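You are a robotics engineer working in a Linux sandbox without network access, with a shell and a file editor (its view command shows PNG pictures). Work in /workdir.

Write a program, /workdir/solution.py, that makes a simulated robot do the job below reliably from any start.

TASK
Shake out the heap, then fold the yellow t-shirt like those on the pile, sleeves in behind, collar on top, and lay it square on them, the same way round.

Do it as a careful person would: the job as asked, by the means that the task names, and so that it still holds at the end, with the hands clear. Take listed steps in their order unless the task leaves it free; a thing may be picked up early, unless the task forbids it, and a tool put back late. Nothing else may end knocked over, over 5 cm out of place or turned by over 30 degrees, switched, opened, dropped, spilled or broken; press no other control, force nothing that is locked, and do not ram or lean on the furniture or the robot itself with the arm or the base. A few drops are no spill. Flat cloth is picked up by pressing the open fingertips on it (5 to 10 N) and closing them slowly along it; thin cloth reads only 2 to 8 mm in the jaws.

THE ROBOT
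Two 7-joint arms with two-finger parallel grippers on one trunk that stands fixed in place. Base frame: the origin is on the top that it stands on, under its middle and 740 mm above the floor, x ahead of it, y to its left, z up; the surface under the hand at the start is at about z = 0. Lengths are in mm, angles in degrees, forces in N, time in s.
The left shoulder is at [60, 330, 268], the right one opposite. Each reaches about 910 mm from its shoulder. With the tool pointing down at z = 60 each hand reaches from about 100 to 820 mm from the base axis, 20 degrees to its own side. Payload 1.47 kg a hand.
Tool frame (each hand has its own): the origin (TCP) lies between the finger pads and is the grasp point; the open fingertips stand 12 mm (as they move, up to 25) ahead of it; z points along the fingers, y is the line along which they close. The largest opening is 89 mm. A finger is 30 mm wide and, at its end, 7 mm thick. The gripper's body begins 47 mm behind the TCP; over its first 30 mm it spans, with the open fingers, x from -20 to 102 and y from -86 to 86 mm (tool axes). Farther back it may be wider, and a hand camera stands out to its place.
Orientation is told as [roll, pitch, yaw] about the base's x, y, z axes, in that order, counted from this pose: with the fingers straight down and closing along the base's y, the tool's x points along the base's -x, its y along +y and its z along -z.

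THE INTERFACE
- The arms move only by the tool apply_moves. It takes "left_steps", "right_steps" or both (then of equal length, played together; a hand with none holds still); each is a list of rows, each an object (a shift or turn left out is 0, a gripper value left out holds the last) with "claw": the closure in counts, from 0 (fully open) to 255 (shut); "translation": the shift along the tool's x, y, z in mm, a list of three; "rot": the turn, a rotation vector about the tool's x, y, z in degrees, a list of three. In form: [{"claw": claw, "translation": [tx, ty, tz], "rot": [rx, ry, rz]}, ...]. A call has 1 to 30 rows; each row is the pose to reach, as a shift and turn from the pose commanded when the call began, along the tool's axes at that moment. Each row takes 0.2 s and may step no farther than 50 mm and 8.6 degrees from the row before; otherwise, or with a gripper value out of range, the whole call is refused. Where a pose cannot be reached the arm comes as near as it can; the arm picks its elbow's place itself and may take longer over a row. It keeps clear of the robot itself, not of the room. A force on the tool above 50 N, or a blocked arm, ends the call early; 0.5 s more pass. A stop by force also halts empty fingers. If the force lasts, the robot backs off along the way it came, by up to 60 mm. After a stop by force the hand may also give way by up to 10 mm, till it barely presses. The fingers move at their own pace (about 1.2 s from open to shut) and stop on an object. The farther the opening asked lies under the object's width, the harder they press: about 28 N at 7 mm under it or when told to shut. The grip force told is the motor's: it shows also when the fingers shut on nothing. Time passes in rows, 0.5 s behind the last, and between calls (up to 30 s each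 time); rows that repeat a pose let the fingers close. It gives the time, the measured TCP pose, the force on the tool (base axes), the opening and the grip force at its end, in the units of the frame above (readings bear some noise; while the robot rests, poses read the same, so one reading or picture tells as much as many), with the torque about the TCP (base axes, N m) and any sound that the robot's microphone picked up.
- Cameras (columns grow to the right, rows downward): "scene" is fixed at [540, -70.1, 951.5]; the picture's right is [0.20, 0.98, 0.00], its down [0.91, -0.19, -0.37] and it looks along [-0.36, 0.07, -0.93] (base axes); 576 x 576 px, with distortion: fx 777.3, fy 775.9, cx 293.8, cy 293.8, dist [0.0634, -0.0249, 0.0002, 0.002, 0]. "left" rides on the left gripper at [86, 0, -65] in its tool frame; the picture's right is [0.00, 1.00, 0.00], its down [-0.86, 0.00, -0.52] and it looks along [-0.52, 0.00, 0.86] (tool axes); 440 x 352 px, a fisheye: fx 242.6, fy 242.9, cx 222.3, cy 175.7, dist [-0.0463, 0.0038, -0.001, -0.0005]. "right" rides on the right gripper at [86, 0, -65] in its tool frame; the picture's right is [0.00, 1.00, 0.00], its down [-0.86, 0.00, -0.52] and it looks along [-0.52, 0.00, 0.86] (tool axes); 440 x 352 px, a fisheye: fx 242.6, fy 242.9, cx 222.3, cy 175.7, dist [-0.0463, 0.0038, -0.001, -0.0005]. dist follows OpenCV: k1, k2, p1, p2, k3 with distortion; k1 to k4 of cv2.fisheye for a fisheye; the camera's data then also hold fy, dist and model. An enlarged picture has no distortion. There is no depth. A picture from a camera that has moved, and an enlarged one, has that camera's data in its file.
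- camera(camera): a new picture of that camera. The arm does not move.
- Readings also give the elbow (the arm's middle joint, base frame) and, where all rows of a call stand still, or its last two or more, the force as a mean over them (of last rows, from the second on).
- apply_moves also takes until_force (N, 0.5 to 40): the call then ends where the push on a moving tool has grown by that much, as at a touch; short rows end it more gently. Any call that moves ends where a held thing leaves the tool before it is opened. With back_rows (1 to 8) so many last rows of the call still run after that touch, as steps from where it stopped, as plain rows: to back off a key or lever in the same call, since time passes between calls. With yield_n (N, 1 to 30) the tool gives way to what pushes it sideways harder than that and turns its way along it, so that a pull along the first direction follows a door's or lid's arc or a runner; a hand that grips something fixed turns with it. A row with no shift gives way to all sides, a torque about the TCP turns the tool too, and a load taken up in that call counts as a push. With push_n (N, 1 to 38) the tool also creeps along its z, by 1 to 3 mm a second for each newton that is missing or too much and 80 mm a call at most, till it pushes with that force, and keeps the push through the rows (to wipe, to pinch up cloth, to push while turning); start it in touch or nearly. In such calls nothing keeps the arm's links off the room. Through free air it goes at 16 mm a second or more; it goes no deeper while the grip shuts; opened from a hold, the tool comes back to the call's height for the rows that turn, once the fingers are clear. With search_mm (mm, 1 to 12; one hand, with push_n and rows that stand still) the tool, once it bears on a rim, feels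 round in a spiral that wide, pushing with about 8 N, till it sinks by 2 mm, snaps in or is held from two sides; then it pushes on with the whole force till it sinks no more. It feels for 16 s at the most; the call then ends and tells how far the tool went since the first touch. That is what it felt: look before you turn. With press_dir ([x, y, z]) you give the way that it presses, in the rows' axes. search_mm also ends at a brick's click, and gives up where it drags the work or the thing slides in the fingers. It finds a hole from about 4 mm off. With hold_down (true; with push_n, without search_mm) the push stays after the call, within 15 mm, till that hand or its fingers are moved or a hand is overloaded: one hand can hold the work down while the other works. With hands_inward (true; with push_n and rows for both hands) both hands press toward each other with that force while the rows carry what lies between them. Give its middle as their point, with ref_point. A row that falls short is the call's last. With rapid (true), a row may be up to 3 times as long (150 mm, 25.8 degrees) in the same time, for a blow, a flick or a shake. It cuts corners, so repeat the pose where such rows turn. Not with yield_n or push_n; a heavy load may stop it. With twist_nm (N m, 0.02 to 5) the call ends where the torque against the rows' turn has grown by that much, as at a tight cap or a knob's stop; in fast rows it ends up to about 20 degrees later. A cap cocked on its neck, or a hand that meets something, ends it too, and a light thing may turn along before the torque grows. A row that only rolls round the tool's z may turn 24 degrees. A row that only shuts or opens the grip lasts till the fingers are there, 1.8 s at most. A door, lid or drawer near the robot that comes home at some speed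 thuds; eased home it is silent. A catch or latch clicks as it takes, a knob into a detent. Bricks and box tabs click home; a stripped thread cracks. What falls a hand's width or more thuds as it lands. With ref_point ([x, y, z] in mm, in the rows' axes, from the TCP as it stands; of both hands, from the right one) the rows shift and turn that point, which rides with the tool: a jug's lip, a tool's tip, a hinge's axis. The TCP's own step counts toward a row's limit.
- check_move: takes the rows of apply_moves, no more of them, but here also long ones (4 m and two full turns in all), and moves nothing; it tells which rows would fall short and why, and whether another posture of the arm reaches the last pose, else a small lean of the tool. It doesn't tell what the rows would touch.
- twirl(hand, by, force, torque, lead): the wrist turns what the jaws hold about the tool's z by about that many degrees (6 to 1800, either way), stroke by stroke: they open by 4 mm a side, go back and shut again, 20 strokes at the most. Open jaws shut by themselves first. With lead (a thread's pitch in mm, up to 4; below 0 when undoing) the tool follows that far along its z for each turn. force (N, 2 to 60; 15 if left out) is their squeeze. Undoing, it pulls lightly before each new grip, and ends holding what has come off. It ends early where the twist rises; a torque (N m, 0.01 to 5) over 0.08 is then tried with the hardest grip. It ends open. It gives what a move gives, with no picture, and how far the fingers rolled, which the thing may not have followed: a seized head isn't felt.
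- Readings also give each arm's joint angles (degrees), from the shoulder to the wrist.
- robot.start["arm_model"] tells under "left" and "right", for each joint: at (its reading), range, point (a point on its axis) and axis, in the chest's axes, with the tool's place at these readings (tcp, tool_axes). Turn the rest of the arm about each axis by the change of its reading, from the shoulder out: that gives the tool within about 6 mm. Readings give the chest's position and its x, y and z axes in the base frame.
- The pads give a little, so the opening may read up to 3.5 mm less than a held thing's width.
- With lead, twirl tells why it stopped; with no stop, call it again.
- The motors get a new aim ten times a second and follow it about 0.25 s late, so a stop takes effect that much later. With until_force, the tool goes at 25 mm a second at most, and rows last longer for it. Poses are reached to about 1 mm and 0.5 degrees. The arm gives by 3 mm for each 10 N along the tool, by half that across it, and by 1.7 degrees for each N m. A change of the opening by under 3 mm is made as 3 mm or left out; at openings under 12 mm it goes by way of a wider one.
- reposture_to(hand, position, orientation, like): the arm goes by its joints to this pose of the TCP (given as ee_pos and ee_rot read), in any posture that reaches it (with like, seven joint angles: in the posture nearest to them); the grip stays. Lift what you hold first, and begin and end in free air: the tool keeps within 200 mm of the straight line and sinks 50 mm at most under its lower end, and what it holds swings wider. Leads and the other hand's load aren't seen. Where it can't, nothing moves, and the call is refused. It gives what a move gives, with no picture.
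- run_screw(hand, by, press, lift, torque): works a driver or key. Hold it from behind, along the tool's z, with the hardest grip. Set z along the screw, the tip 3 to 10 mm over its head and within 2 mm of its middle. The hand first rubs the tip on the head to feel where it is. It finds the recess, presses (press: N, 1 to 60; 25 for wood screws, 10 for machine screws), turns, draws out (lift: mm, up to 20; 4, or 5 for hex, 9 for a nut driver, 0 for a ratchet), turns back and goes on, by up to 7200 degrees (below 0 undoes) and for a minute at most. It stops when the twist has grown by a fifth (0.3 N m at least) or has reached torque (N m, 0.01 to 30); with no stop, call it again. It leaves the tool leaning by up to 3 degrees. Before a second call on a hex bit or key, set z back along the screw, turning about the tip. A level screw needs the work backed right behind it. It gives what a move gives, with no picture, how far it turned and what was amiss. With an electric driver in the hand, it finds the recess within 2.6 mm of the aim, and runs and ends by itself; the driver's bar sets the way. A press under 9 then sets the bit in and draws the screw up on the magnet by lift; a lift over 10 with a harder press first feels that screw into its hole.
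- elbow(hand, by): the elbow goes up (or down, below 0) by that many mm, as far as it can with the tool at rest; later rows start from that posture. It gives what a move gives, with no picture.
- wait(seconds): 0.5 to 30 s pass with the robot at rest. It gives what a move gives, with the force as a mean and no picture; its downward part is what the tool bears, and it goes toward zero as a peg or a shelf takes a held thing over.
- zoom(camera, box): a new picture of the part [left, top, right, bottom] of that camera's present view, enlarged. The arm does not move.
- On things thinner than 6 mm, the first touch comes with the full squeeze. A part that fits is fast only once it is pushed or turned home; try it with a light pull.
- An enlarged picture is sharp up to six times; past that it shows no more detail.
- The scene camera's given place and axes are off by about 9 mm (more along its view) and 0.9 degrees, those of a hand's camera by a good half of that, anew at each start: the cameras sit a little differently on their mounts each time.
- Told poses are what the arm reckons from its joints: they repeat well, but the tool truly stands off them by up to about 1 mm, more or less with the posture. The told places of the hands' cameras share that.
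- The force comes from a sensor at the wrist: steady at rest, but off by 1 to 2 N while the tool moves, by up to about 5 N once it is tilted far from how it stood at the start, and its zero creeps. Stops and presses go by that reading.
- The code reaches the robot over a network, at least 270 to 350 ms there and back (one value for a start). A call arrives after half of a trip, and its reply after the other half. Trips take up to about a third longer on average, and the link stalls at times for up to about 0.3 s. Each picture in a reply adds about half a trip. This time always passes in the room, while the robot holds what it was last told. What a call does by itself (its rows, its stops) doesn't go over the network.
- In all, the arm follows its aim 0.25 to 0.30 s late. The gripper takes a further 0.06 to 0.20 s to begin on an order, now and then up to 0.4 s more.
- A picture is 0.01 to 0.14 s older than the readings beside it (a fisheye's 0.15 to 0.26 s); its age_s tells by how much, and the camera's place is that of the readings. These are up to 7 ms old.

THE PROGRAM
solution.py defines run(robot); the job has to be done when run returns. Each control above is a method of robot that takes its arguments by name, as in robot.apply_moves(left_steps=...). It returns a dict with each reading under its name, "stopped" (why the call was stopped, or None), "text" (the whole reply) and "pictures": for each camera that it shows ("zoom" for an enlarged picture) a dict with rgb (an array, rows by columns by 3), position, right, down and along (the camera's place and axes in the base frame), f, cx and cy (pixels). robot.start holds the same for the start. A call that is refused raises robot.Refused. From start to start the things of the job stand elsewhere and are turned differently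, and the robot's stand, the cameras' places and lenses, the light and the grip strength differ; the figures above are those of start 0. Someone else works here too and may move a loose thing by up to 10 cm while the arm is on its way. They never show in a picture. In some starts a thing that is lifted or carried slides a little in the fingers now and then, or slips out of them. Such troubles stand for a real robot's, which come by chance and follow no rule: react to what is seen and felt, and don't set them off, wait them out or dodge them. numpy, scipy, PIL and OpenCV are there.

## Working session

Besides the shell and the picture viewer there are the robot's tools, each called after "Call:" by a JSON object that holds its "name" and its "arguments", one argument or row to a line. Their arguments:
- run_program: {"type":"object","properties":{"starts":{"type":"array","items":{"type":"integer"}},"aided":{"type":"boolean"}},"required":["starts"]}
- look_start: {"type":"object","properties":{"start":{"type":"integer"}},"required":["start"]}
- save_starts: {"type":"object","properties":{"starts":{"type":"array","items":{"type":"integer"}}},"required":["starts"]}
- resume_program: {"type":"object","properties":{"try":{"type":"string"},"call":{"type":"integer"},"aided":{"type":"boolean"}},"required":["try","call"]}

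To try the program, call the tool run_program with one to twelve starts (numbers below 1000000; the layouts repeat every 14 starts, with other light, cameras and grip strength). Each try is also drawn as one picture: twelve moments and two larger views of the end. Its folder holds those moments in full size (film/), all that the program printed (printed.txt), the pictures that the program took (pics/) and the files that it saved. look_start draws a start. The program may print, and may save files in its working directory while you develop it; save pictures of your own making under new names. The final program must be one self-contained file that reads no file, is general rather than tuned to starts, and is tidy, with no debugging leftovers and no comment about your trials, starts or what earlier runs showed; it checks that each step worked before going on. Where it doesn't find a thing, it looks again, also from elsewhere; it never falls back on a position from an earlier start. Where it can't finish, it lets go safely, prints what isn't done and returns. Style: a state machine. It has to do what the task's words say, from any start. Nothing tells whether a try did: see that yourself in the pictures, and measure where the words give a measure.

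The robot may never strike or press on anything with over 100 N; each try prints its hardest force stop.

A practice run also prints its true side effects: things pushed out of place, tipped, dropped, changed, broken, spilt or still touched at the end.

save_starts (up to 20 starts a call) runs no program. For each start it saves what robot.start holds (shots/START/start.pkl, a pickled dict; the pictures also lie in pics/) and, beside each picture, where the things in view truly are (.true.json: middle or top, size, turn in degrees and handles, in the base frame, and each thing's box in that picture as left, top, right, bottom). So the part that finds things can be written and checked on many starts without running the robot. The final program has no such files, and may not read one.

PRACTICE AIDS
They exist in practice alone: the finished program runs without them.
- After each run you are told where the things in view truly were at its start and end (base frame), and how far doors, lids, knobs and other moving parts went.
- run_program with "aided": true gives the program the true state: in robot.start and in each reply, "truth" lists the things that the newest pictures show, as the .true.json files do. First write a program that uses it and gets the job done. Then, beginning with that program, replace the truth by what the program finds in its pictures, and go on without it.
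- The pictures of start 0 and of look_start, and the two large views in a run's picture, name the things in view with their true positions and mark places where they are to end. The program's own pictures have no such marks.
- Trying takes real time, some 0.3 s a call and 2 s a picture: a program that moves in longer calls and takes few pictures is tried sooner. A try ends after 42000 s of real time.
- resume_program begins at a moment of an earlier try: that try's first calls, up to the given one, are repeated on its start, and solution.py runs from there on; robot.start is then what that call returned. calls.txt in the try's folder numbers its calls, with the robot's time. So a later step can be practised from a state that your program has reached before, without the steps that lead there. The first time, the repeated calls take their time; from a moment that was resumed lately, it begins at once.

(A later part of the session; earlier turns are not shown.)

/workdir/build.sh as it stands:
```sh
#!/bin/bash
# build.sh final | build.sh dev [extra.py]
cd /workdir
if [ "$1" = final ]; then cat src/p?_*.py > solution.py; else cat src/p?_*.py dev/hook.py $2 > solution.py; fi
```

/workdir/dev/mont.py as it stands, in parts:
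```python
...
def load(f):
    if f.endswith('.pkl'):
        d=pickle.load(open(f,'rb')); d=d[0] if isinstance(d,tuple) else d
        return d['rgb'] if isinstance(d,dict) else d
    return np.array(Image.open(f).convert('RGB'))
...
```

```bash
cd /workdir && sed -n 1,380p src/p3_task.py
```

```text
# ---------------------------------------------------------------------------------------------
# The job: a state machine. Each state returns the next one.

VIEW_BOX = [60, 0, 380, 270]    # the part of a hand camera's picture that the fingers leave free
CLOTH_TOP = 4.0
PILE_RIM = 4.0                  # the pile's rounded rim, which its outline leaves out
JAWS = 42.0                     # opening with which a pinch begins
BITE = 25.0                     # how far inside an edge the inner finger lands
CUFF_OUT = 45.0                 # how far outside the line of the shirt's side a sleeve is held to fold it in
RIM = 6.0                       # what an outline adds to the cloth's true width
LOOP = 8.0                      # cloth that a fold's bend takes up
FLAP_LEAN = 30.0
FLAP_END = 22.0                 # height at which a side is let go
HALF_END = 34.0                 # and the hem
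TRAIL_HEIGHTS = [0, 45, 70, 100, 142, 200, 280, 340]    # a hand that drags cloth at such a height ...
TRAIL_GAINS = [0, 10, 22, 42, 75, 127, 200, 258]        # ... draws it so much farther than on the table
HANG = 485.0                    # height of the hands when the shirt is shaken
SIDE_HANG = 440.0
STRETCH = 25.0                  # how much the cloth gives when it is drawn taut
SIDE_SLACK = 12.0
HEM_TURN = -75.0                # how the hand at the hem's corner turns to hold the shirt by its side
TWISTED_ERRORS = {"left": 10.0, "right": -35.0}     # that turn winds some of the hem round the fingers
SLEEVE_TWIST = -60.0
SLEEVE_LOOP = 30.0
CARRY_INSET = 32.0              # how far inside its sides the folded shirt is held
CARRY_BITE, CARRY_JAWS = 40.0, 64.0
PULL = 15.0
CARRY_Z = 3.5
DROP = ((0, 35), (35, 85), (100, 125))
SWING = (1.3, 50)
MOST_DRAPES = 5
MOST_STEPS = 120

HEAPED, LAID, ONE_SIDE_FOLDED, SIDES_FOLDED, FOLDED = range(5)


@dataclass
class Grip:
    """A pinch: the inner finger lands on the spot, the outer one sweeps in from the way outward."""
    spot: object
    out: object
    jaws: float = JAWS
    z: float = 0.3
    yaw: float = 0.0
    loop: float = 20.0      # cloth that a fold takes up, in its bend and under the fingertips
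    twist: float = 0.0      # how the hand turns during a fold
    lean: float = FLAP_LEAN     # and how it leans at the end
    smooths: bool = True    # whether the opened fingers stroke the edge flat after a fold


def trail_height(gain):
    return float(np.interp(gain, TRAIL_GAINS, TRAIL_HEIGHTS))


def turned_yaws(grips, across):
    """The hands' yaws once they have turned the line from the right grip to the left one to a way."""
    turn = angle_between(grips["left"].spot - grips["right"].spot, across)
    return {hand: grip.yaw + turn for hand, grip in grips.items()}


def pinch_legs(grips):
    """Press the open fingertips on the cloth and close them slowly along it."""
    legs = [Leg({h: Aim(g.spot + g.out * g.jaws / 2, g.z + z, g.yaw, level=True) for h, g in grips.items()},
                {h: g.jaws for h, g in grips.items()}) for z in (110, 22)]
    for i, share in enumerate([1, 0.75, 0.5, 0.25, 0, 0, 0]):
        aims = {}
        for hand, grip in grips.items():
            opening = share * grip.jaws
            drawn_back = np.interp(opening, [0, 8, 19, 33, 47, 61], [0.6, 0, -0.3, 0.1, 1.3, 3.9])
            xy = grip.spot + grip.out * (opening / 2 + 0.6 * (i == 5))
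            aims[hand] = Aim(xy, grip.z - drawn_back, grip.yaw, None)
        legs.append(Leg(aims, {h: share * g.jaws for h, g in grips.items()}, pace=8, rest=int(i == 0)))
    return legs


def parting_legs(aims, away=(0, 0), still=()):
    """Open the fingers where they are and draw them off the cloth; some may only rise."""
    def leg(out, up, leans, **how):
        return Leg({h: Aim(a.xy + np.multiply(away, out * (h not in still)), a.z + up, a.yaw, leans(a))
                    for h, a in aims.items()}, **how)

    return [leg(0, 3, lambda aim: None, jaws={h: 40 for h in aims}, rest=2),
            leg(26, 16, lambda aim: aim.lean, pace=15), leg(28, 95, lambda aim: (0, 0))]


def fold_legs(grips, line, height):
    """Carry the grips over a line and let them go on its other side."""
    legs = []
    for angle in (40, 90, 135, 180):
        aims, share = {}, angle / 180
        for hand, grip in grips.items():
            radius = line.beyond(grip.spot)
            xy = grip.spot + line.normal * (radius * (np.cos(np.radians(angle)) - 1) + grip.loop * share)
            z = 0.75 * radius * np.sin(np.radians(angle)) + height * share
            aims[hand] = Aim(xy, z, grip.yaw + grip.twist * min(angle / 135, 1),
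                             line.normal * grip.lean * max(2 * share - 1, 0))
        legs.append(Leg(aims, pace=28))
    return legs + parting_legs(legs[-1].aims, -line.normal, [h for h, g in grips.items() if not g.smooths])


class Job:
    def __init__(self, robot):
        self.robot = robot
        self.arms = Arms(robot)
        self.errors = {hand: np.zeros(6) for hand in HANDS}
        self.edge = self.middle = self.fold_line = None
        self.pile = self.collar_way = self.width = self.length = None
        self.shirt = self.lay = None
        self.surveyed = False
        self.stage = HEAPED
        self.by_hem = False         # whether the hands are thought to hold the hem
        self.hang = 0.0             # how far the shirt is thought to hang down from them
        self.lifts = 0
        self.flap_errors = {hand: 0.0 for hand in HANDS}    # by how much each hand folds in too little
        self.turned_over = False    # whether the last lay began from well seen grips
        self.drape_error = np.zeros(2)      # how far from its aim a draped shirt comes to lie
        self.drapes = 0
        self.tried_tips = []
        self.setbacks = Counter()
        self.undone = "the table was not surveyed"

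    def run(self):
        state = self.survey
        for _ in range(MOST_STEPS):
            if state is None:
                break
            try:
                state = state()
            except (Setback, ValueError, self.robot.Refused) as setback:
                print(f"{state.__name__}: {str(setback).splitlines()[0]}")
                self.setbacks[state.__name__] += 1
                if self.setbacks[state.__name__] % 3 == 0:
                    self.stage = HEAPED
                state = self.break_free if state == self.let_go else self.let_go
        else:
            with suppress(Setback, self.robot.Refused):
                self.let_go()
        print(f"Not done: {self.undone}." if self.undone else "The shirt lies folded on the pile.")

    # Looking

    def picture(self, hand):
        return self.robot.zoom(camera=hand, box=VIEW_BOX)["pictures"]["zoom"]

    def see(self, hand, height=CLOTH_TOP):
        return View(remounted(self.picture(hand), self.errors[hand]), self.arms.frame, height)

    def lookout(self, shift=0, height=440):
        return Aim((max(self.edge - 210, 215), self.middle + shift), height, 180, (15, 0))

    def aside(self, hand, clear_of=None):
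        """Where an idle hand waits, out of the view and away from a place."""
        away = 370 if clear_of is None else max(370, SIDE[hand] * (clear_of[1] - self.middle) + 330)
        x = max(self.edge - 30, self.arms.arm[hand].shoulder[0] + 220)
        return Aim((x, self.middle + SIDE[hand] * away), 330, 180)

    def travel(self, aims, jaws=None):
        """Move both hands through the air: together or one after the other, whichever is clearer."""
        ways = [[Leg(aims, jaws or {})]]
        if not self.arms.plan(ways[0]).worst > 12 and len(aims) == 2:
            for hand in HANDS:
                ways.append([Leg({hand: aims[hand]}, jaws or {}), Leg({OTHER[hand]: aims[OTHER[hand]]})])
                ways.append([Leg({hand: self.aside(hand)}, jaws or {})]
                            + [Leg({h: aims[h]}) for h in (OTHER[hand], hand)])
            ways = [self.arms.best(ways, lambda legs: legs, -5) or ways[0]]
        self.arms.move(ways[0])

    def stand_back(self):
        """Bring the left camera over the work and the right hand out of its view."""
        aims = {"left": self.lookout(10), "right": self.aside("right")}
        self.travel(aims, {hand: 89 for hand in HANDS})
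        for hand in HANDS:
            self.arms.settle(hand, self.arms.pose[hand])

    def look_at_pile(self, height=PILE_TOP):
        centre = self.pile.centre
        self.travel({"left": self.aside("left"),
                     "right": Aim(centre + [40, 0], 340, self.arms.easy_yaw("right", centre), (8, 0))},
                    {"right": 89})
        return self.see("right", height)

    def note_pile(self, view):
        pile = view.pile()
        if pile is not None:
            self.pile = self.arms.pile = pile
            self.collar_way = view.collar_way(pile)[0]
            self.length = np.ptp(pile.points @ self.collar_way) + 2 * PILE_RIM
            self.width = np.ptp(pile.points @ leftward(self.collar_way)) + 2 * PILE_RIM
        return pile is not None

    def lay_out(self):
        """Choose the free part of the table on which the shirt is spread and folded."""
        self.middle = max(self.pile.points[:, 1].max() + 250,
                          min(0, 1.2 * (self.arms.arm["left"].shoulder[1] - 330)))
        self.fold_line = float(np.interp(self.edge, [400, 450, 500], [84, 128, 160]))

    @property
    def half_shirt(self):
        return HEM_PER_WIDTH * self.width / 2

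    # Handling cloth

    def level(self, xy):
        """The height of what lies under the cloth."""
        return PILE_TOP if self.pile.outside(xy) < 0 else 0.0

    def tip_grip(self, tip):
        spot = tip.xy - 36 * tip.way
        return Grip(spot, tip.way, 50, self.level(spot) + 0.3)

    def sleeve_grip(self, shape, side, up, most=0.0):
        """The grip on a sleeve's upper edge, up to some way outside the line of the shirt's side."""
        top, sign = (shape.points @ up).max(), side.normal @ leftward(up)
        for outside in np.arange(most, -26, -4):
            line = side.shifted(outside)
            reach = shape.reach(up, [sign * line.level, sign * (line.level + 12)])
            spot = line.meet(Line(up, reach[0] - BITE - 2))
            if reach.min() > top - 120 and spot[0] < self.edge - 5 and self.pile.outside(spot) > 45:
                return Grip(spot, up, loop=SLEEVE_LOOP, twist=SLEEVE_TWIST, smooths=False)
        return None

    def far_side_grips(self, sleeve_out):
        lay = self.lay
        return {"left": self.sleeve_grip(self.shirt, lay.sleeve_seam, leftward(lay.far.normal), sleeve_out),
                "right": Grip(lay.far.shifted(-BITE).meet(lay.hem.shifted(-19)), lay.out)}

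    def choose_grips(self, pairings, legs_of, least=0):
        """Of some ways to share out grips, and the two yaws of each hand, the easiest for the arms."""
        options = []
        for grips in (p for p in pairings if all(p.values())):
            choices = [self.arms.yaws(h, g.spot, g.out) for h, g in grips.items()]
            for yaws in itertools.product(*choices):
                options.append({h: replace(g, yaw=yaw) for (h, g), yaw in zip(grips.items(), yaws)})
        return self.arms.best(options, lambda grips: pinch_legs(grips) + legs_of(grips), least)

    def pinch(self, grips):
        if grips is None:
            raise Setback("the cloth is out of reach")
        self.arms.move(pinch_legs(grips))
        self.check_hold(grips)

    def holds(self, hand):
        return self.arms.jaws[hand] == 0 and 0.9 < self.arms.opening(hand) < 30

    def check_hold(self, hands):
        for hand in hands:
            if not self.holds(hand):
                raise Setback(f"the {hand} hand holds no cloth")

    def release(self, hands, away=(0, 0)):
        poses = {h: self.arms.pose[h] for h in hands}
        self.arms.move(parting_legs({h: Aim(p[:2], p[2], p[5]) for h, p in poses.items()}, away))

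    def yaws(self):
        return {hand: self.arms.pose[hand][5] for hand in HANDS}

    def pair(self, x, z, span, yaws, lean=(0, 0), lead=0, shift=0, **leg):
        """A leg that holds the hands abreast; the left one may be nearer by a lead."""
        return Leg({h: Aim((x - lead * (h == "left"), self.middle + shift + SIDE[h] * span / 2), z, yaws[h], lean)
                    for h in HANDS}, **leg)

    def lift_legs(self, grips, height):
        """Raise two grips and bring them abreast, turning the cloth between them as needed."""
        left, right = (grips[h].spot for h in HANDS)
        span, turn = min(np.linalg.norm(left - right), 320), angle_between(left - right, (0, 1))
        centre = (left + right) / 4 + np.array([self.edge - 60, self.middle]) / 2
        across = heading(90 - turn / 2) * span / 2
        return [Leg({h: Aim(g.spot, g.z + 120, g.yaw) for h, g in grips.items()}),
                Leg({h: Aim(centre + SIDE[h] * across, 310, g.yaw + turn / 2) for h, g in grips.items()}),
                self.pair(self.edge - 60, height, span - 15, turned_yaws(grips, (0, 1)))]

    def stretch(self, height, most):
        """Draw the hands apart till the cloth between them is taut; tells its length at ease."""
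        self.check_hold(HANDS)
        if not self.arms.move([self.pair(self.edge - 60, height, most, self.yaws(), pace=8)], until_force=3):
            raise Setback("the cloth did not come taut")
        return self.arms.pose["left"][1] - self.arms.pose["right"][1] - STRETCH

    def shake(self, height, span):
        swings = [(0, 0), (90, -40), (-40, 0), (90, -40), (-40, 0), (0, 0)]
        legs = [self.pair(self.edge - 60 + x, height + z, span, self.yaws(), pace=140) for x, z in swings]
        legs[-1].rest = 2
        self.arms.move(legs, rapid=True)
        self.check_hold(HANDS)

    def drag_legs(self, height, span, yaws, flat_x, least_x, lead=0, shift=0):
        """Hang the cloth over the table's edge and draw it smooth over that.

        It ends lying as if the right hand had drawn it along the table to some x, and the left
        one by a lead farther; the hands rise instead of coming nearer than the least x.
        """
        gain = max(least_x + max(lead, 0) - flat_x, 10)
        return [self.pair(self.edge + 45, height - 60, span, yaws, shift=shift),
                self.pair(self.edge + 45, 170, span, yaws, shift=shift),
                self.pair(self.edge - 90, 80, span, yaws, lead=lead, shift=shift),
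                self.pair(flat_x + gain, trail_height(gain), span, yaws, lead=lead, shift=shift, pace=36)]

    def lay_legs(self, span, yaws, hang, least_x=180, shift=0, end_height=65):
        """Lay down a shirt that hangs some way down, so that its lower end lies flat on the table."""
        span = min(span, 440)
        legs = self.drag_legs(HANG, span, yaws, self.edge - hang, least_x, shift=shift)
        return legs + [self.pair(legs[-1].aims["left"].xy[0] + 10, end_height, span, yaws, shift=shift)]

    def hem_lay_legs(self, span, yaws):
        """The same for a shirt that hangs by its hem: its right sleeve is to lie clear of the pile."""
        return self.lay_legs(span, yaws, 470, shift=float(np.clip(40 - self.middle, 0, 40)), end_height=140)

    def side_lay_legs(self, span, yaws, errors, least_x=170):
        """Lay down the shirt that hangs by its side, and fold that side back over it."""
        flap = self.half_shirt - BITE - self.width / 2
        wide, lead = flap + errors["right"], errors["left"] - errors["right"]
        legs = self.drag_legs(SIDE_HANG, span, yaws, self.fold_line - wide, least_x, lead)
        legs += [self.pair(self.fold_line + 14, flap + 8, span - SIDE_SLACK / 2, yaws, (-FLAP_LEAN / 2, 0), pace=28),
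                 self.pair(self.fold_line + wide - LOOP, FLAP_END, span - SIDE_SLACK, yaws, (-FLAP_LEAN, 0),
                           lead=-lead, pace=20)]
        return legs + parting_legs(legs[-1].aims, (1, 0))

    # States

    def survey(self):
        """Find the table's far edge and the pile, and set the hands' cameras right."""
        arms = self.arms
        poses = {"left": np.array([320, 0, 420, 15, 0, 180.0]), "right": np.array([500, -380, 340, 0, 0, 180.0])}
        postures = {h: arms.arm[h].upright(poses[h]) for h in HANDS}
        first = max(HANDS, key=lambda h: min(arms.swing_gap(h, postures[h], arms.joints(OTHER[h])),
                                             arms.swing_gap(OTHER[h], postures[OTHER[h]], postures[h])))
        for hand in (first, OTHER[first]):
            arms.settle(hand, poses[hand])
        for shift in ((0, 0), (60, -90), (60, 110)):
            arms.move([Leg({h: Aim(p[:2] + shift, p[2], p[5], p[3:5]) for h, p in poses.items()})])
            shots = [(hand, self.picture(hand)) for hand in HANDS]
            table = far_edge([View(picture, arms.frame, 0) for _, picture in shots])
            if table is not None:
                arms.set_room(*table, None)
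                if any(self.note_pile(View(picture, arms.frame, PILE_TOP)) for _, picture in shots[::-1]):
                    break
                arms.set_room(0.0, None, None)
        else:
            self.undone = "the table's edge or the pile was not found"
            return None
        self.edge = table[1]
        self.lay_out()

        x, y = self.edge - 150, self.middle
        for hand, aim in (("left", Aim((x, y + 90), 330, 250, (0, 15))),
                          ("left", Aim((x, y + 40), 260, 110, (0, -12))),
                          ("right", Aim((x, y - 30), 380, 250, (5, 14))),
                          ("right", Aim((x, y - 30), 300, 160, (12, -4)))):
            self.travel({hand: aim, OTHER[hand]: self.aside(OTHER[hand])})
            shots.append((hand, self.picture(hand)))
        self.errors = mount_errors(shots, arms.frame, self.edge)
        angle, self.edge = far_edge([View(remounted(picture, self.errors[hand]), np.eye(3), 0)
                                     for hand, picture in shots]) or table
        arms.set_room(angle, self.edge, self.pile)
        self.note_pile(self.look_at_pile())
        self.lay_out()
        self.surveyed = True
        return self.assess

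    def assess(self):
        """Look at the shirt and take the next step that its shape allows."""
        self.undone = "the shirt is not folded and laid on the pile"
        self.stand_back()
        view = self.see("left")
        shirt = self.shirt = view.shirt()
        if shirt is None:
            return self.search
        if self.stage == HEAPED:
            return self.spread
        if self.stage == FOLDED and shirt.size.max() < self.length + 40 and shirt.fill > 0.8:
            return self.carry
        if np.ptp(shirt.points[:, 1]) > 1.7 * self.length:
            if self.stage >= SIDES_FOLDED:
                lay = self.lay = Crosswise(shirt, self.width, sides_folded=True)
                if (max(lay.near.rough, lay.far.rough, lay.beyond) < 15 and lay.hem.rough < 20
                        and np.abs(np.subtract(lay.widths, self.width)).max() < 24):
                    return self.fold_in_half
            lay = self.lay = Crosswise(shirt, self.width)
            if lay.far.rough < 10 and lay.hem.rough < 12 and lay.hem_skew < 13 and 30 < lay.beyond < 115:
```

```bash
cd /workdir && sed -n 380,720p src/p3_task.py; cat dev/hook.py; cat dev/x20.py; cat dev/ed.py
```

```text
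            if lay.far.rough < 10 and lay.hem.rough < 12 and lay.hem_skew < 13 and 30 < lay.beyond < 115:
                neat = (self.stage == ONE_SIDE_FOLDED and lay.near.rough < 13 and lay.taper < 5
                        and abs(lay.collar - self.width / 2) < 14)
                if self.turned_over:
                    self.learn_flaps()
                return self.fold_far_side if neat and view.print_area(shirt) < 150 else self.turn_over
        self.turned_over = False
        self.lifts += 1
        return self.take_edge if self.lifts % 7 else self.spread

    def search(self):
        """Look for the shirt on and round the pile, and then on the left."""
        self.stage = HEAPED
        self.shirt = self.look_at_pile(PILE_TOP / 2).shirt()
        if self.shirt is None:
            self.travel({"left": replace(self.aside("left"), z=440), "right": self.lookout(-60)})
            self.shirt = self.see("left").shirt() or self.see("right").shirt()
        if self.shirt is None:
            self.undone = "the yellow shirt was not found"
            return None
        return self.spread

    def learn_flaps(self):
        """Note by how much the last fold of the near side has left each end of the shirt too wide."""
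        for hand, width in zip(("right", "left"), self.lay.widths):
            excess = width - (self.half_shirt + self.width / 2 + RIM)
            self.flap_errors[hand] = float(np.clip(self.flap_errors[hand] + 0.5 * excess, -25, 25))
        self.turned_over = False

    def let_go(self):
        """Put down what the hands still hold, on the table, and open them."""
        arms = self.arms
        holding = [hand for hand in HANDS if self.holds(hand)]
        empty = [hand for hand in HANDS if hand not in holding and arms.pose[hand][2] < 130]
        self.turned_over = False
        if empty:
            self.release(empty)
        if any(arms.pose[h][2] > 170 for h in holding):
            self.stage = HEAPED
            if len(holding) == 1:
                self.travel({OTHER[holding[0]]: self.aside(OTHER[holding[0]])})
            spots = {h: self.middle + SIDE[h] * 110 * (len(holding) - 1) for h in holding}
            arms.move([Leg({h: Aim((x, spots[h]), z, arms.pose[h][5]) for h in holding})
                       for x, z in ((self.edge - 40, HANG), (self.edge - 130, HANG), (self.edge - 260, 80))])
        if holding:
            self.release(holding)
        return self.assess if self.surveyed else self.survey

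    def break_free(self):
        """Open the hands where they are, and bring each one aside by whatever way is clear."""
        arms = self.arms
        self.stage = HEAPED
        arms.move([Leg(jaws={hand: 45 for hand in HANDS}, rest=2)])
        for hand in HANDS:
            pose = arms.pose[hand]
            with suppress(Setback):
                arms.move([Leg({hand: Aim(pose[:2], max(pose[2], 200), pose[5])})])
        for hand in 2 * HANDS if self.surveyed else ():
            aim = self.aside(hand)
            arms.settle(hand, np.r_[aim.xy, aim.z, 0, 0, aim.yaw])
        return self.let_go

    def spread(self):
        """Draw the heap out by one tip, and take the other end too."""
        arms, x = self.arms, self.edge - 170

        def trail_legs(grips):
            (hand, grip), = grips.items()
            over = (grip.spot + self.shirt.centre) / 2
            stops = [(grip.spot, grip.z + 130), (over, grip.z + 270), ((x, self.middle - SIDE[hand] * 60), 520),
                     ((x, self.middle - SIDE[hand] * 80), 400), ((x, self.middle + SIDE[hand] * 230), 120)]
            return [Leg({hand: Aim(xy, z, grip.yaw)}) for xy, z in stops]

        tips = [t for t in self.shirt.tips() if t.xy[0] < self.edge + 5]
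        tips.sort(key=lambda t: sum(np.linalg.norm(t.xy - old) < 30 for old in self.tried_tips))
        for tip, hand in itertools.product(tips, HANDS):
            other = OTHER[hand]
            self.travel({other: self.aside(other, tip.xy)})
            first = self.choose_grips([{hand: self.tip_grip(tip)}], trail_legs)
            if first:
                self.tried_tips.append(tip.xy)
                break
        else:
            raise Setback("no tip of the shirt is within reach")
        self.pinch(first)
        self.stage = HEAPED
        arms.move(trail_legs(first))
        self.check_hold(first)

        self.travel({other: self.lookout(-SIDE[hand] * 130, 400)}, {other: 89})
        trail = self.see(other).shirt()
        if trail is None:
            raise Setback("the shirt's loose end is not in view")

        def lift_legs(grips):
            yaws = {hand: first[hand].yaw, other: grips[other].yaw}
            return [Leg({other: Aim(grips[other].spot, 120, yaws[other])}), self.pair(self.edge - 60, HANG, 280, yaws)]

        second = self.choose_grips(
            [{other: self.tip_grip(trail.end((0, -SIDE[hand])))}],
            lambda grips: lift_legs(grips)
            + self.lay_legs(440, {hand: first[hand].yaw, other: grips[other].yaw}, 330), -5)
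        self.pinch(second)
        arms.move(lift_legs(second))
        self.by_hem, self.hang = False, 330
        return self.shake_out

    def edge_grips(self):
        """Pairs of grips by which to lift the shirt, the best first, and whether they are the hem's."""
        hem, neck = self.shirt.hem(2 * self.half_shirt), self.shirt.far_neck()
        if hem:
            along = leftward(hem.out)
            yield [Grip(tip.xy - BITE * way - 19 * hem.out, way)
                   for tip, way in ((hem.left, along), (hem.right, -along))], True
        if neck:
            ends = [self.sleeve_grip(self.shirt, neck.side_line(side, self.half_shirt), neck.up) for side in (1, -1)]
            if all(ends):
                yield ends, False
        for edge in self.shirt.free_edges()[:3]:
            yield [self.tip_grip(edge.left), self.tip_grip(edge.right)], False

    def take_edge(self):
        """Lift the shirt by the corners of its hem or, while that is hidden, of another edge."""
        for ends, by_hem in self.edge_grips():
            def legs_of(grips):
                yaws, legs = turned_yaws(grips, (0, 1)), self.lift_legs(grips, HANG)
                if not by_hem:
                    return legs + self.lay_legs(440, yaws, 420)
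                legs += self.hem_lay_legs(2 * (self.half_shirt - BITE), yaws)
                return legs + [Leg({"right": replace(legs[-1].aims["right"], yaw=yaws["right"] + HEM_TURN)})]

            ends.sort(key=lambda grip: -grip.spot[1])
            pairings = [ends] if unit(ends[0].spot - ends[1].spot)[1] > 0.5 else [ends, ends[::-1]]
            grips = self.choose_grips([dict(zip(HANDS, p)) for p in pairings], legs_of, 0 if by_hem else 5)
            if grips:
                self.pinch(grips)
                self.arms.move(self.lift_legs(grips, HANG))
                self.by_hem, self.hang = by_hem, 490
                return self.shake_out
        return self.spread

    def shake_out(self):
        """Stretch the hanging shirt, shake it and lay it down."""
        span = self.stretch(HANG, 620)
        self.shake(HANG, span)
        self.stage = LAID
        if self.by_hem and abs(span - 2 * (self.half_shirt - BITE)) < 45:
            self.arms.move(self.hem_lay_legs(span, self.yaws()))
            self.release(["left"])
            return self.take_sleeve
        hang = min(self.hang, np.interp(span, [380, 470], [490, 420]))
        clear = float(np.clip(self.pile.points[:, 1].max() + 300 - self.middle, 0, 50))
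        ways = (self.lay_legs(span, self.yaws(), hang, least_x, shift)
                for shift in (clear, 0) for least_x in (120, 150, 180))
        self.arms.move(self.arms.first_clear(ways, 10))
        self.release(HANDS)
        return self.assess

    def take_sleeve(self):
        """While the right hand holds the hem's corner, the left one takes the sleeve on that side."""
        corner, hem_yaw = self.arms.pose["right"][:2], self.yaws()["right"]

        def yaws_of(grips):
            return {"left": grips["left"].yaw + 90, "right": hem_yaw + HEM_TURN}

        def turn_legs(grips):
            yaws = yaws_of(grips)
            return [Leg({"left": Aim(grips["left"].spot, 130, yaws["left"] - 90)}),
                    Leg({"left": Aim((self.edge - 30, self.middle + 30), 330, yaws["left"] - 45),
                         "right": Aim((max(self.edge - 230, 240), self.middle - 190), 310, yaws["right"])}),
                    self.pair(self.edge - 60, SIDE_HANG, 330, yaws)]

        misses = 0
        for room in ((0, 0), (-45, 0), (-80, -20), (-100, -60), (-40, -110), (20, -145)):
            if any(room):
                leg = Leg({"right": Aim(corner + room, 140 + 0.5 * min(room[0], 0), hem_yaw)})
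                if self.arms.plan([leg]).worst < 0:
                    continue
                self.arms.move([leg])
            self.check_hold(["right"])
            self.travel({"left": self.lookout(60)}, {"left": 89})
            top = self.see("left").shirt()
            neck = top and top.far_neck()
            if neck is None:
                raise Setback("the collar is not seen")
            sleeve = self.sleeve_grip(top, neck.side_line(-1, self.half_shirt), neck.up, -12 * misses)
            grips = self.choose_grips([{"left": sleeve}], lambda grips: turn_legs(grips)
                                      + self.side_lay_legs(360, yaws_of(grips), TWISTED_ERRORS))
            if grips:
                self.arms.move(pinch_legs(grips))
                if self.holds("left"):
                    self.arms.move(turn_legs(grips))
                    return self.lay_and_fold_near_side
                self.release(["left"])
                misses += 1
        raise Setback("the sleeve cannot be pinched")

    def turn_over(self):
        """Take the shirt by its far side, to lay it down again with the other face up."""
        def yaws_of(grips):
            return {h: g.yaw - bearing(self.lay.out) for h, g in grips.items()}

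        def lift_legs(grips):
            return [Leg({h: Aim(g.spot, 120, g.yaw) for h, g in grips.items()}),
                    self.pair(self.edge - 60, SIDE_HANG, 330, yaws_of(grips))]

        grips = self.choose_grips([self.far_side_grips(0)], lambda grips: lift_legs(grips)
                                  + self.side_lay_legs(360, yaws_of(grips), self.flap_errors))
        self.pinch(grips)
        self.arms.move(lift_legs(grips))
        self.turned_over = True
        return self.lay_and_fold_near_side

    def lay_and_fold_near_side(self):
        """Draw the shirt that hangs by its side onto the table, and fold that side back over it."""
        span = self.stretch(SIDE_HANG, 460)
        self.shake(SIDE_HANG, span)
        errors = self.flap_errors if self.turned_over else TWISTED_ERRORS
        legs = self.arms.first_clear((self.side_lay_legs(span, self.yaws(), errors, x) for x in range(90, 171, 20)), 10)
        self.arms.move(legs[:4])
        self.check_hold(HANDS)
        self.arms.move(legs[4:])
        self.stage = ONE_SIDE_FOLDED if self.turned_over else LAID
        return self.assess

    def fold_far_side(self):
        """Fold the far side and its sleeve onto the back, so that the collar lies in the middle."""
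        lay = self.lay
        width = np.clip(2 * lay.collar, self.width - 4, self.width + 8) + LOOP
        line = Line(-lay.near.normal, width - lay.near.level)
        grips = self.choose_grips([self.far_side_grips(CUFF_OUT)], lambda grips: fold_legs(grips, line, FLAP_END))
        self.pinch(grips)
        self.arms.move(fold_legs(grips, line, FLAP_END))
        self.stage = SIDES_FOLDED
        return self.assess

    def fold_in_half(self):
        """Fold the hem up onto the shoulders."""
        lay = self.lay
        line = Line(-lay.axis, max(lay.length / 2, self.length) - 9 - lay.top)
        for smooths, lean, least in ((True, FLAP_LEAN, 0), (True, 15, -3), (True, 0, -6), (False, 0, -8)):
            near, far = (Grip(lay.hem.shifted(-BITE).meet(side.shifted(-26)), -lay.axis, z=1, lean=lean,
                              smooths=smooths) for side in (lay.near, lay.far))
            grips = self.choose_grips([{"left": far, "right": near}, {"left": near, "right": far}],
                                      lambda grips: fold_legs(grips, line, HALF_END), least)
            if grips:
                break
        self.pinch(grips)
        self.arms.move(fold_legs(grips, line, HALF_END))
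        self.stage = FOLDED
        return self.assess

    def carry(self):
        """Bring the folded shirt from the table onto the pile."""
        self.undone = "the folded shirt is not on the pile"
        self.note_pile(self.look_at_pile())
        self.stand_back()
        self.drape(Packet(self.see("left").shirt() or self.shirt, (0, 1)), 0)
        return self.inspect

    def lay_again(self):
        """Lift the shirt that lies askew on the pile, and drape it once more."""
        self.stand_back()
        self.drape(Packet(self.shirt, self.collar_way), PILE_TOP)
        return self.inspect

    def inspect(self):
        """Check the shirt on the pile; it is laid again if it lies off, and folded anew if it is not neat."""
        view = self.look_at_pile(PILE_TOP + 12)
        shirt = self.shirt = view.shirt()
        self.stage = HEAPED
        self.drapes += 1
        if shirt is None:
            return self.assess
        packet, axes = Packet(shirt, self.collar_way), np.array([self.collar_way, leftward(self.collar_way)])
        size = np.array([self.length, self.width]) + RIM
        spread = (shirt.points - self.pile.centre) @ axes.T
        edges = np.array([spread.min(0) + size / 2, spread.max(0) - size / 2])
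        neat = (np.abs(size - (packet.length, packet.width)).max() < 22 and packet.rough < 12
                and shirt.fill > 0.84 and view.print_area(shirt) > 600)
        square = np.abs(edges).max() < 20 and abs(angle_between(packet.way, self.collar_way)) < 7
        if neat and square and view.pile_beside(shirt) < 25:
            self.undone = None
            return None
        self.undone = f"the shirt on the pile is not {'square on it' if neat else 'neat'}"
        if self.drapes == MOST_DRAPES:
            return None
        if neat and not square:
            self.drape_error += 0.7 * edges.mean(0) @ axes
            return self.lay_again
        return self.spread

    def drape(self, packet, height):
        """Lift a folded shirt by the ends of its fold and drape it on the pile, collar first."""
        ends = [Grip(packet.fold.shifted(-CARRY_BITE).meet(side.shifted(-CARRY_INSET)), packet.fold.normal,
                     CARRY_JAWS, height + CARRY_Z) for side in packet.sides]
        ends = dict(zip(HANDS, ends[::-1] if height else ends))
        for short in range(20, 160, 15):
            grips = self.choose_grips([ends], lambda grips: sum(self.carry_legs(grips, packet.length, short), []), 2)
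            if grips:
                break
        self.pinch(grips)
        bring, lay = self.carry_legs(grips, packet.length, short)
        self.stage = HEAPED
        self.arms.move(bring)
        self.check_hold(HANDS)
        self.arms.move(lay, rapid=True)

    def carry_legs(self, grips, length, short):
        """The legs that bring the hanging packet over the pile, and those that drape it there.

        The hands stop some way short of the pile's collar edge; a swing sends the collar on to it.
        """
        left, right = (grips[h].spot for h in HANDS)
        origin, forward = (left + right) / 2, -self.collar_way
        turn = angle_between(left - right, leftward(forward))
        hang = length - CARRY_BITE + PULL
        high, swing = PILE_TOP + hang - PULL + 38, min(SWING[0] * short + SWING[1], 180)
        start = self.pile.centre - self.drape_error + forward * (short - length / 2 - PULL)

        def abreast(centre, z, share=1.0, lean=0, **leg):
            return Leg({h: Aim(centre + turned(g.spot - origin, share * turn), z, g.yaw + share * turn, -forward * lean)
                        for h, g in grips.items()}, **leg)

        wait = start + forward * swing
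        via = np.array([max(origin[0], wait[0]) + 30, origin[1]])
        bring = [abreast(origin, grips["right"].z + 90, 0, pace=25), abreast(via, high, 0, pace=30)]
        bring += [abreast(via + share * 0.6 * (wait - via) * [0, 1], high, share, pace=30) for share in (1 / 3, 2 / 3, 1)]
        bring += [abreast(wait, high, pace=25, rest=6)]
        drape = [abreast(start + forward * out, z, pace=148) for out, z in (
            (swing / 2, high), (0, high), *((out, high - down) for out, down in DROP))]
        drape += [abreast(start + forward * (hang - short - 12), PILE_TOP + 55, lean=15, pace=22),
                  abreast(start + forward * (hang - short), PILE_TOP + 16, lean=FLAP_LEAN, pace=15)]
        return bring, drape + parting_legs(drape[-1].aims, forward)


def run(robot):
    Job(robot).run()

# ---- dev hook ----
import os as _os,sys as _sys,pickle as _pk,time as _time,traceback as _tb
np.set_printoptions(precision=1,suppress=True,linewidth=220)
class Spy:
    def __init__(s,r): s._r=r; s.start=r.start; s.Refused=r.Refused; s.n=0; s.t0=_time.time(); s.k=0; s.job=None; s.state=''; s.truth=None
    def _log(s,name,o):
        s.n+=1
        if o.get('truth'): s.truth=o['truth']
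        if 'left_ee_pos' in o and name not in('zoom','camera'):
            f=lambda h:f"{h[0]} {np.round(o[h+'_ee_pos']).astype(int).tolist()} F{np.round(o[h+'_contact_force']).astype(int).tolist()} o{o[h+'_opening']}"
            print(f"   #{s.n} t={o['time_s']} [{_time.time()-s.t0:.0f}] {name[:5]} {f('left')} {f('right')}",(o['stopped'] or '')[:110],'SHORT '+o['text'][:300] if 'short' in o.get('text','') else '')
        return o
    def __getattr__(s,name):
        return lambda **k: s._log(name,getattr(s._r,name)(**k))
    def apply_moves(s,**k):
        o=s._log('apply_moves',s._r.apply_moves(**k))
        if s.state in SNAP and getattr(s._r,'mock',0) is not True and any(s.job.arms.jaws[h]<36 for h in HANDS):
            q=s._log('camera',s._r.camera(camera='scene')); cv2.imwrite(f'snap{s.n:03d}_{s.state[:10]}.jpg',q['pictures']['scene']['rgb'][...,::-1])
            y=[x for x in q.get('truth') or [] if x['name']=='yellow t-shirt']; print('      own',y and np.int_(y[0]['own_corners']).tolist(),y and y[0]['neck'])
        return o
    def zoom(s,**k):
        o=s._log('zoom',s._r.zoom(**k)); j=s.job
        if j.edge is not None and j.errors['left'].any():
            s.k+=1; h=k['camera']; name=f"v{s.k:02d}_{s.state}"
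            T={x['name']:x for x in s.truth or []}
            _pk.dump(dict(pic=remounted(o['pictures']['zoom'],j.errors[h]),frame=j.arms.frame,edge=j.edge,truth=T,call=s.n,pose=dict(j.arms.pose),mem=mem(j),state=s.state),open(name+'.pkl','wb'))
            y=T.get('yellow t-shirt'); print(f'   #{s.n} pic',name,y and (np.int_(y['own_corners']).tolist(),y['neck'],y['lies_open'],y['top_z']))
        return o
def mem(j):
    return dict(errors=j.errors,edge=j.edge,middle=j.middle,fold_line=j.fold_line,angle=-bearing(j.arms.frame[:2,0]),pile=j.pile.pixels,collar_way=j.collar_way,width=j.width,length=j.length,stage=j.stage,start={k:j.robot.start[k] for k in('arm_model','chest position')})
def insp(s,v,pile,w,L,W):
    p=Packet(s,w); ax=np.array([w,leftward(w)]); size=np.array([L,W])+6; sp=(s.points-pile.centre)@ax.T
    return 'size %.0f %.0f rough %.0f fill %.2f print %.0f edges fold %.0f collar %.0f sides %.0f %.0f ang %.1f red %.0f'%(p.length,p.width,p.rough,s.fill,v.print_area(s),sp[:,0].min()+size[0]/2,sp[:,0].max()-size[0]/2,sp[:,1].min()+size[1]/2,sp[:,1].max()-size[1]/2,angle_between(p.way,w),v.pile_beside(s))
def _wrap(name):
    f=getattr(Job,name)
    def g(self):
        self.robot.last=self.robot.state; self.robot.state=name; print('==',name)
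        if name in STOP_AT: self.undone='dev stop'; return None
        r=f(self)
        if name=='survey' and r: print('   edge',round(self.edge),'mid',round(self.middle),'pile',self.pile.centre,round(self.width),round(self.length),self.collar_way,self.errors)
        if name=='assess' and self.shirt is not None:
            s=self.shirt; print('   shape',self.stage,int(s.area),s.centre,s.size,'fill %.2f'%s.fill,'print',int(self._v.print_area(s)),[round(float(t.cover),2) for t in s.tips()][:4])
            if self.stage in(2,3) or self.stage==1 and self.robot.last=='lay_and_fold_near_side':
              try: l=Crosswise(s,self.width,self.stage==3); print('   cross w %.0f %.0f len %.0f hemskew %.1f taper %.1f rough %.0f/%.0f/%.0f beyond %.0f ang %.1f near %.0f collar %.0f'%(*l.widths,l.length,l.hem_skew,l.taper,l.near.rough,l.far.rough,l.hem.rough,l.beyond,bearing(l.out),-l.near.level,l.collar),'line',round(self.fold_line),'errs',[round(x) for x in self.flap_errors.values()])
              except Exception as e: print(e)
        if name=='inspect' and self.shirt is not None: print('   insp',insp(self.shirt,self._v,self.pile,self.collar_way,self.length,self.width),r and r.__name__)
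        if name=='inspect' and r and r.__name__=='spread' and not REDO: self.undone='dev no redo'; return None
        if self.arms.reading['time_s']>TIME_LIMIT and name=='assess' and self.stage<STAGE_FREE: self.undone='dev time limit'; return None
        return r
    g.__name__=name; setattr(Job,name,g)
REDO=False; STOP_AT=(); TIME_LIMIT=330; STAGE_FREE=3; VARIANTS={}; SPLIT=(); SNAP=(); RESUME=None
for _n in [n for n in('survey','assess','let_go','spread','take_edge','shake_out','take_sleeve','turn_over','lay_and_fold_near_side','fold_far_side','fold_in_half','carry','inspect','lay_again','search','break_free') if hasattr(Job,n)]: _wrap(_n)
_move=Arms.move; _plan=Arms.plan; _stretch=Job.stretch; _cl=Job.carry_legs
def _pl(self,*a): self.last=_plan(self,*a); return self.last
def _st(self,*a):
    r=_stretch(self,*a); print('   span %.0f'%r); return r
def _c(self,g,l,short): self._short=short; return _cl(self,g,l,short)
def why(A,p):
    b={h:A.arm[h].balls(p.joints[h][None]) for h in HANDS}; out=[]
    def near(x,rx,y,ry):
        D=np.linalg.norm(x[:,None]-y,axis=2)-rx[:,None]-ry; i,j=np.unravel_index(D.argmin(),D.shape); return D.min(),i,j
    P=np.r_[BALL_RADII[6:13]+12,BALL_RADII[13:]]; d,i,j=near(b['left'][0][6:],P,b['right'][0][6:],P); out.append((d,i+6,j+6,'padded'))
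    out.append((*near(b['left'][0],BALL_RADII,b['right'][0],BALL_RADII),'between'))
    for h in HANDS:
        x=b[h][0]; q=p.joints[h]; a=A.arm[h]; d,i,j=near(x[4:],BALL_RADII[4:],A.mast,MAST_BALLS[:,3]); out.append((d,i+4,j,h+' mast'))
        d,i,j=near(x[10:],BALL_RADII[10:],x[:4],BALL_RADII[:4]); out.append((d,i+10,j,h+' own'))
        if A.edge: w=x[4:,0]-BALL_RADII[4:]-(A.edge-WALL); out.append((w.min(),w.argmin()+4,0,h+' wall'))
        out.append((A.room_gap(b[h])[0]+.1,0,0,h+' room')); sl=np.minimum(q-a.limits[:,0],a.limits[:,1]-q); out.append((4*sl.min(),sl.argmin()+1,int(q[sl.argmin()]),h+' joint'))
        out.append((30-5*np.linalg.norm(a.chain(q[None])[2][0]-p.poses[h][:3]),0,0,h+' miss'))
    d,i,j,n=min(out); return '%s %.0f (%d,%d) leg %d L%s R%s'%(n,d,i,j,len(p.stations),p.poses['left'].round().astype(int).tolist(),p.poses['right'].round().astype(int).tolist())
_best=Arms.best
def _b(self,options,legs_of,least=0):
    r=_best(self,options,legs_of,least)
    if r is None:
        ps=sorted((self.plan(legs_of(o),least) for o in options),key=lambda p:(-len(p.stations),-p.worst))
        for p in ps[:2]: print('   ?? best',why(self,p))
    return r
Arms.best=_b
def _mv(self,legs,**k):
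    globals()['MOST_ROWS']=8 if self.robot.state in SPLIT and not k and any(self.jaws[h]==0 for h in HANDS) else 30
    if k.get('rapid') and self.robot.state=='carry': print('   short',self.robot.job._short)
    try: return _move(self,legs,**k)
    except Setback as e:
        p=self.last; print('   !! move',e,why(self,p),'of',len(legs),self.pose,[self.joints(h) for h in HANDS]); raise
    finally:
        p=self.last
        if p.safe and 'until_force' not in k:
            e=[np.linalg.norm(self.arm[h].chain(p.joints[h][None])[0][0,3]-self.arm[h].chain(self.joints(h)[None])[0][0,3]) for h in HANDS]
            print('      plan worst %.0f now %.0f elbow err %.0f %.0f'%(p.worst,self.clearance(),*e),'lean',self.pose['left'][3:].round(),self.pose['right'][3:].round())
_fc=Arms.first_clear
def _f(self,ways,least):
    r=_fc(self,ways,least); a=r[3].aims; print('   drag end L',np.round(a['left'].xy),'R',np.round(a['right'].xy),'z %.0f'%a['left'].z); return r
Arms.first_clear=_f
_see=Job.see
def _s(self,*a): self._v=_see(self,*a); return self._v
Job.see=_s
_pinch=Job.pinch
def _pi(self,g):
    if g: print('   grips',{h[0]:(x.spot.round().tolist(),round(x.yaw)) for h,x in g.items()},'u %.0f'%self.lay.far.beyond(g['left'].spot) if self.robot.state=='fold_far_side' else '')
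    return _pinch(self,g)
Job.pinch=_pi
Arms.move=_mv; Arms.plan=_pl; Job.stretch=_st; Job.carry_legs=_c
def run(robot):
    real=getattr(robot,'mock',0) is not True
    if real:
        _sys.stdout=open('log.txt','w',buffering=1)
        S=int(_os.getcwd().split('start')[-1].split('_')[0])
        globals().update(VARIANTS.get(S,{})); print('start',S,VARIANTS.get(S))
    spy=Spy(robot)
    if RESUME:
        d=_pk.load(open(RESUME,'rb')); m=d['mem']; spy.start={**m['start'],**robot.start}; j=spy.job=Job(spy)
        for k in('errors','edge','middle','fold_line','collar_way','width','length','stage'): setattr(j,k,m[k])
        j.surveyed=True; j.pile=Shape(m['pile'][:,None]); j.arms.set_room(m['angle'],j.edge,j.pile); j.survey=getattr(j,d['state'])
    else: spy.job=Job(spy)
    if not real: robot.spy=spy
    try: spy.job.run()
    except Exception: _tb.print_exc(file=_sys.stdout)
def side_view(j):
    c=j.pile.centre; j.travel({'right':j.aside('right',c)}); j.travel({'left':Aim(c+[20,270],110,270,(0,-25))})
    cv2.imwrite('snap999_side.jpg',cv2.resize(j.robot._r.zoom(camera='left',box=[110,30,330,250])['pictures']['zoom']['rgb'][...,::-1],(440,440)))
TIME_LIMIT=340; SNAP=('carry','lay_again')
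B=dict(CARRY_BITE=32.,CARRY_JAWS=54.,CARRY_INSET=32.)
VARIANTS={140:{},141:B,143:{},144:B,145:{},146:B,147:{},148:B,150:{},151:{},152:B,153:{}}
def sub(p,pairs):
    p='/workdir/src/'+p if p[0]=='p' else p
    s=open(p).read()
    for a,b in pairs:
        if isinstance(a,tuple):
            i=s.index(a[0]); assert s.count(a[0])==1,(s.count(a[0]),a[0]); j=s.index(a[1],i) if a[1] else len(s); s=s[:i]+b+s[j:]
        else:
            assert s.count(a)==1,(s.count(a),a)
            s=s.replace(a,b)
    open(p,'w').write(s)
```

```bash
cd /workdir && ls runs | tail -20; cat dev/res.py; cat dev/sum.py; cat dev/m.sh; cat dev/xr2.py
```

```text
016_start137
016_start138
017_start135
018_start135
019_start135
020_start140
020_start141
020_start143
020_start144
020_start145
020_start146
020_start147
020_start148
020_start150
020_start151
020_start152
020_start153
021_start143
022_start143
023_start143
"python3 dev/res.py RUNDIRS : last lines and close views of the inspect pictures"
import sys,glob,cv2,pickle,numpy as np,subprocess; sys.path.insert(0,'/workdir/dev'); from mont import mont
exec(open('/workdir/solution.py').read())
ims=[];n=[]
for r in sys.argv[1:]:
  for f in sorted(glob.glob(f'{r}/v*inspect.pkl')):
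    d=pickle.load(open(f,'rb')); T=d['truth'].get('yellow t-shirt'); m=d['mem']; v=View(d['pic'],d['frame'],52); s=v.shirt(); pile=Shape(m['pile'][:,None]); P=d['truth'].get('folded red t-shirt'); im=v.rgb.copy(); ip=lambda x:tuple(np.round(to_pixels(x)).astype(int).tolist())
    if s is None: continue
    extra=''
    if T and P:
        c=np.array(P['centre'][:2]); w=heading(P['yaw']); A=np.array([w,leftward(w)]); C=(np.array(T['corners'])[:,:2]-c)@A.T; o=(np.array(T['own_corners'])[:,:2]-c)@A.T
        extra='true box %s %s top %.0f hemsep %.0f neck %s'%(C.min(0).round()+[107,122],C.max(0).round()-[107,122],T['top_z'],np.linalg.norm(o[0]-o[1]),((np.array(T['neck'][:2])-c)@A.T).round())
    print(r[-12:],insp(s,v,pile,m['collar_way'],m['length'],m['width']),extra)
    x,y=ip(pile.centre); ims.append(im[y-105:y+105,x-100:x+100]); n.append(r[-12:])
k=min(len(ims),5); mont([cv2.resize(i,None,fx=2,fy=2,interpolation=cv2.INTER_CUBIC) for i in ims],n,k,min(400,1600//k))
import glob,re,sys
for d in sorted(glob.glob('/workdir/runs/%s_*'%sys.argv[1])):
    L=open(d+'/log.txt').read().split('\n'); seq=[]
    for l in L:
        if l.startswith('==') and 'assess' not in l: seq.append(l[3:10])
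        m=re.search(r'pic v(\d+)_',l)
        if m and m.group(1)!='01': seq.append(m.group(1))
        if l.startswith('   span'): seq.append('s'+l[8:])
        if l.startswith('   short'): seq.append('short'+l[9:])
        m=re.match(r'[a-z_]+: (.*)',l)
        if m: seq.append('<'+m.group(1)[:48]+'>')
        if 'Error' in l: seq.append(l)
    print(d.split('start')[-1],' '.join(seq[1:]))
#!/bin/bash
# dev/m.sh A B : two lists of layouts in parallel
cd /workdir; (python3 dev/mock.py $1 $3 $4 >/tmp/ma & python3 dev/mock.py $2 $3 $4 >/tmp/mb; wait); cat /tmp/ma /tmp/mb | grep -v '^  '
for i in $(echo $1,$2 | tr , ' '); do echo L$i; grep -E '\?\?|!!|Error|^[a-z_]+:' /tmp/mock/log$i.txt | cut -c1-150 | awk '!s[$0]++' | head -${H:-6}; done
RESUME='/workdir/runs/020_start143/v14_carry.pkl'; TIME_LIMIT=0; STAGE_FREE=4; MOST_DRAPES=1; SNAP=('carry',)
def _carry(self):
    self.drape(Packet(self.see("left").shirt(), (0, 1)), 0); return self.inspect
Job.carry=_carry; _wrap('carry')
```

```bash
cd /workdir && ./build.sh dev && python3 dev/res.py runs/020_start143 runs/020_start144 runs/020_start148 runs/021_start143 runs/022_start143 runs/023_start143 runs/019_start135 runs/018_start135; python3 - <<'E'
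import pickle
d=pickle.load(open('/workdir/runs/020_start144/'+sorted(__import__('os').listdir('/workdir/runs/020_start144'))[-1],'rb'))
for k,v in d['truth'].items(): print(k,v)
print(d['mem']['collar_way'],d['mem']['angle'])
E
```

```text
020_start143 size 245 239 rough 5 fill 0.89 print 1850 edges fold -2 collar -3 sides -15 8 ang -1.7 red 3 true box [-3. -4.] [  6. -16.] top 81 hemsep 166 neck [-25. 103.]
020_start144 size 238 200 rough 4 fill 0.91 print 1906 edges fold -1 collar 1 sides 12 -1 ang 1.6 red 3 true box [4. 5.] [-14. -13.] top 81 hemsep 119 neck [ -6. 106.]
020_start148 size 241 232 rough 5 fill 0.85 print 1750 edges fold -4 collar -4 sides 2 18 ang 1.5 red 167 true box [-6.  0.] [-13. -20.] top 85 hemsep 191 neck [-10. 107.]
022_start143 size 244 220 rough 7 fill 0.89 print 1717 edges fold -5 collar -1 sides 7 10 ang 2.3 red 3 true box [-8. -3.] [ -4. -19.] top 77 hemsep 139 neck [ -8. 102.]
019_start135 size 263 227 rough 18 fill 0.86 print 1791 edges fold -10 collar 11 sides -1 10 ang -1.8 red 3 true box [  2. -10.] [-21.  -2.] top 78 hemsep 203 neck [-14. 119.]
018_start135 size 262 241 rough 27 fill 0.83 print 1773 edges fold -11 collar 8 sides -17 7 ang 1.6 red 3 true box [  5. -12.] [-17.  -8.] top 74 hemsep 197 neck [-12. 118.]
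yellow t-shirt {'name': 'yellow t-shirt', 'centre': [299.0, -336.0, 55.0], 'corners': [[392.0, -226.0, 55.0], [178.0, -248.0, 52.0], [187.0, -444.0, 47.0], [407.0, -419.0, 65.0]], 'top_z': 81.0, 'own_corners': [[179.0, -403.0, 46.0], [176.0, -284.0, 45.0], [267.0, -307.0, 71.0], [300.0, -395.0, 50.0]], 'lies_open': 0.26, 'neck': [180.0, -347.0, 46.0]}
folded red t-shirt {'name': 'folded red t-shirt', 'centre': [285.0, -330.0, 31.0], 'size': [215.0, 244.0, 21.0], 'yaw': 96.0, 'tilt': 0, 'foot_top_z': [21.0, 41.0]}
folded grey t-shirt {'name': 'folded grey t-shirt', 'centre': [284.0, -338.0, 10.0], 'size': [215.0, 244.0, 21.0], 'yaw': 94.0, 'tilt': 0, 'foot_top_z': [-2.0, 22.0]}
black thumb nut {'name': 'black thumb nut', 'centre': [432.0, -477.0, 7.0], 'size': [25.0, 24.0, 14.0], 'yaw': 0.0, 'tilt': 0, 'foot_top_z': [0.0, 14.0]}
[-0.99450545 -0.10468479] 0.6998367309570311
```

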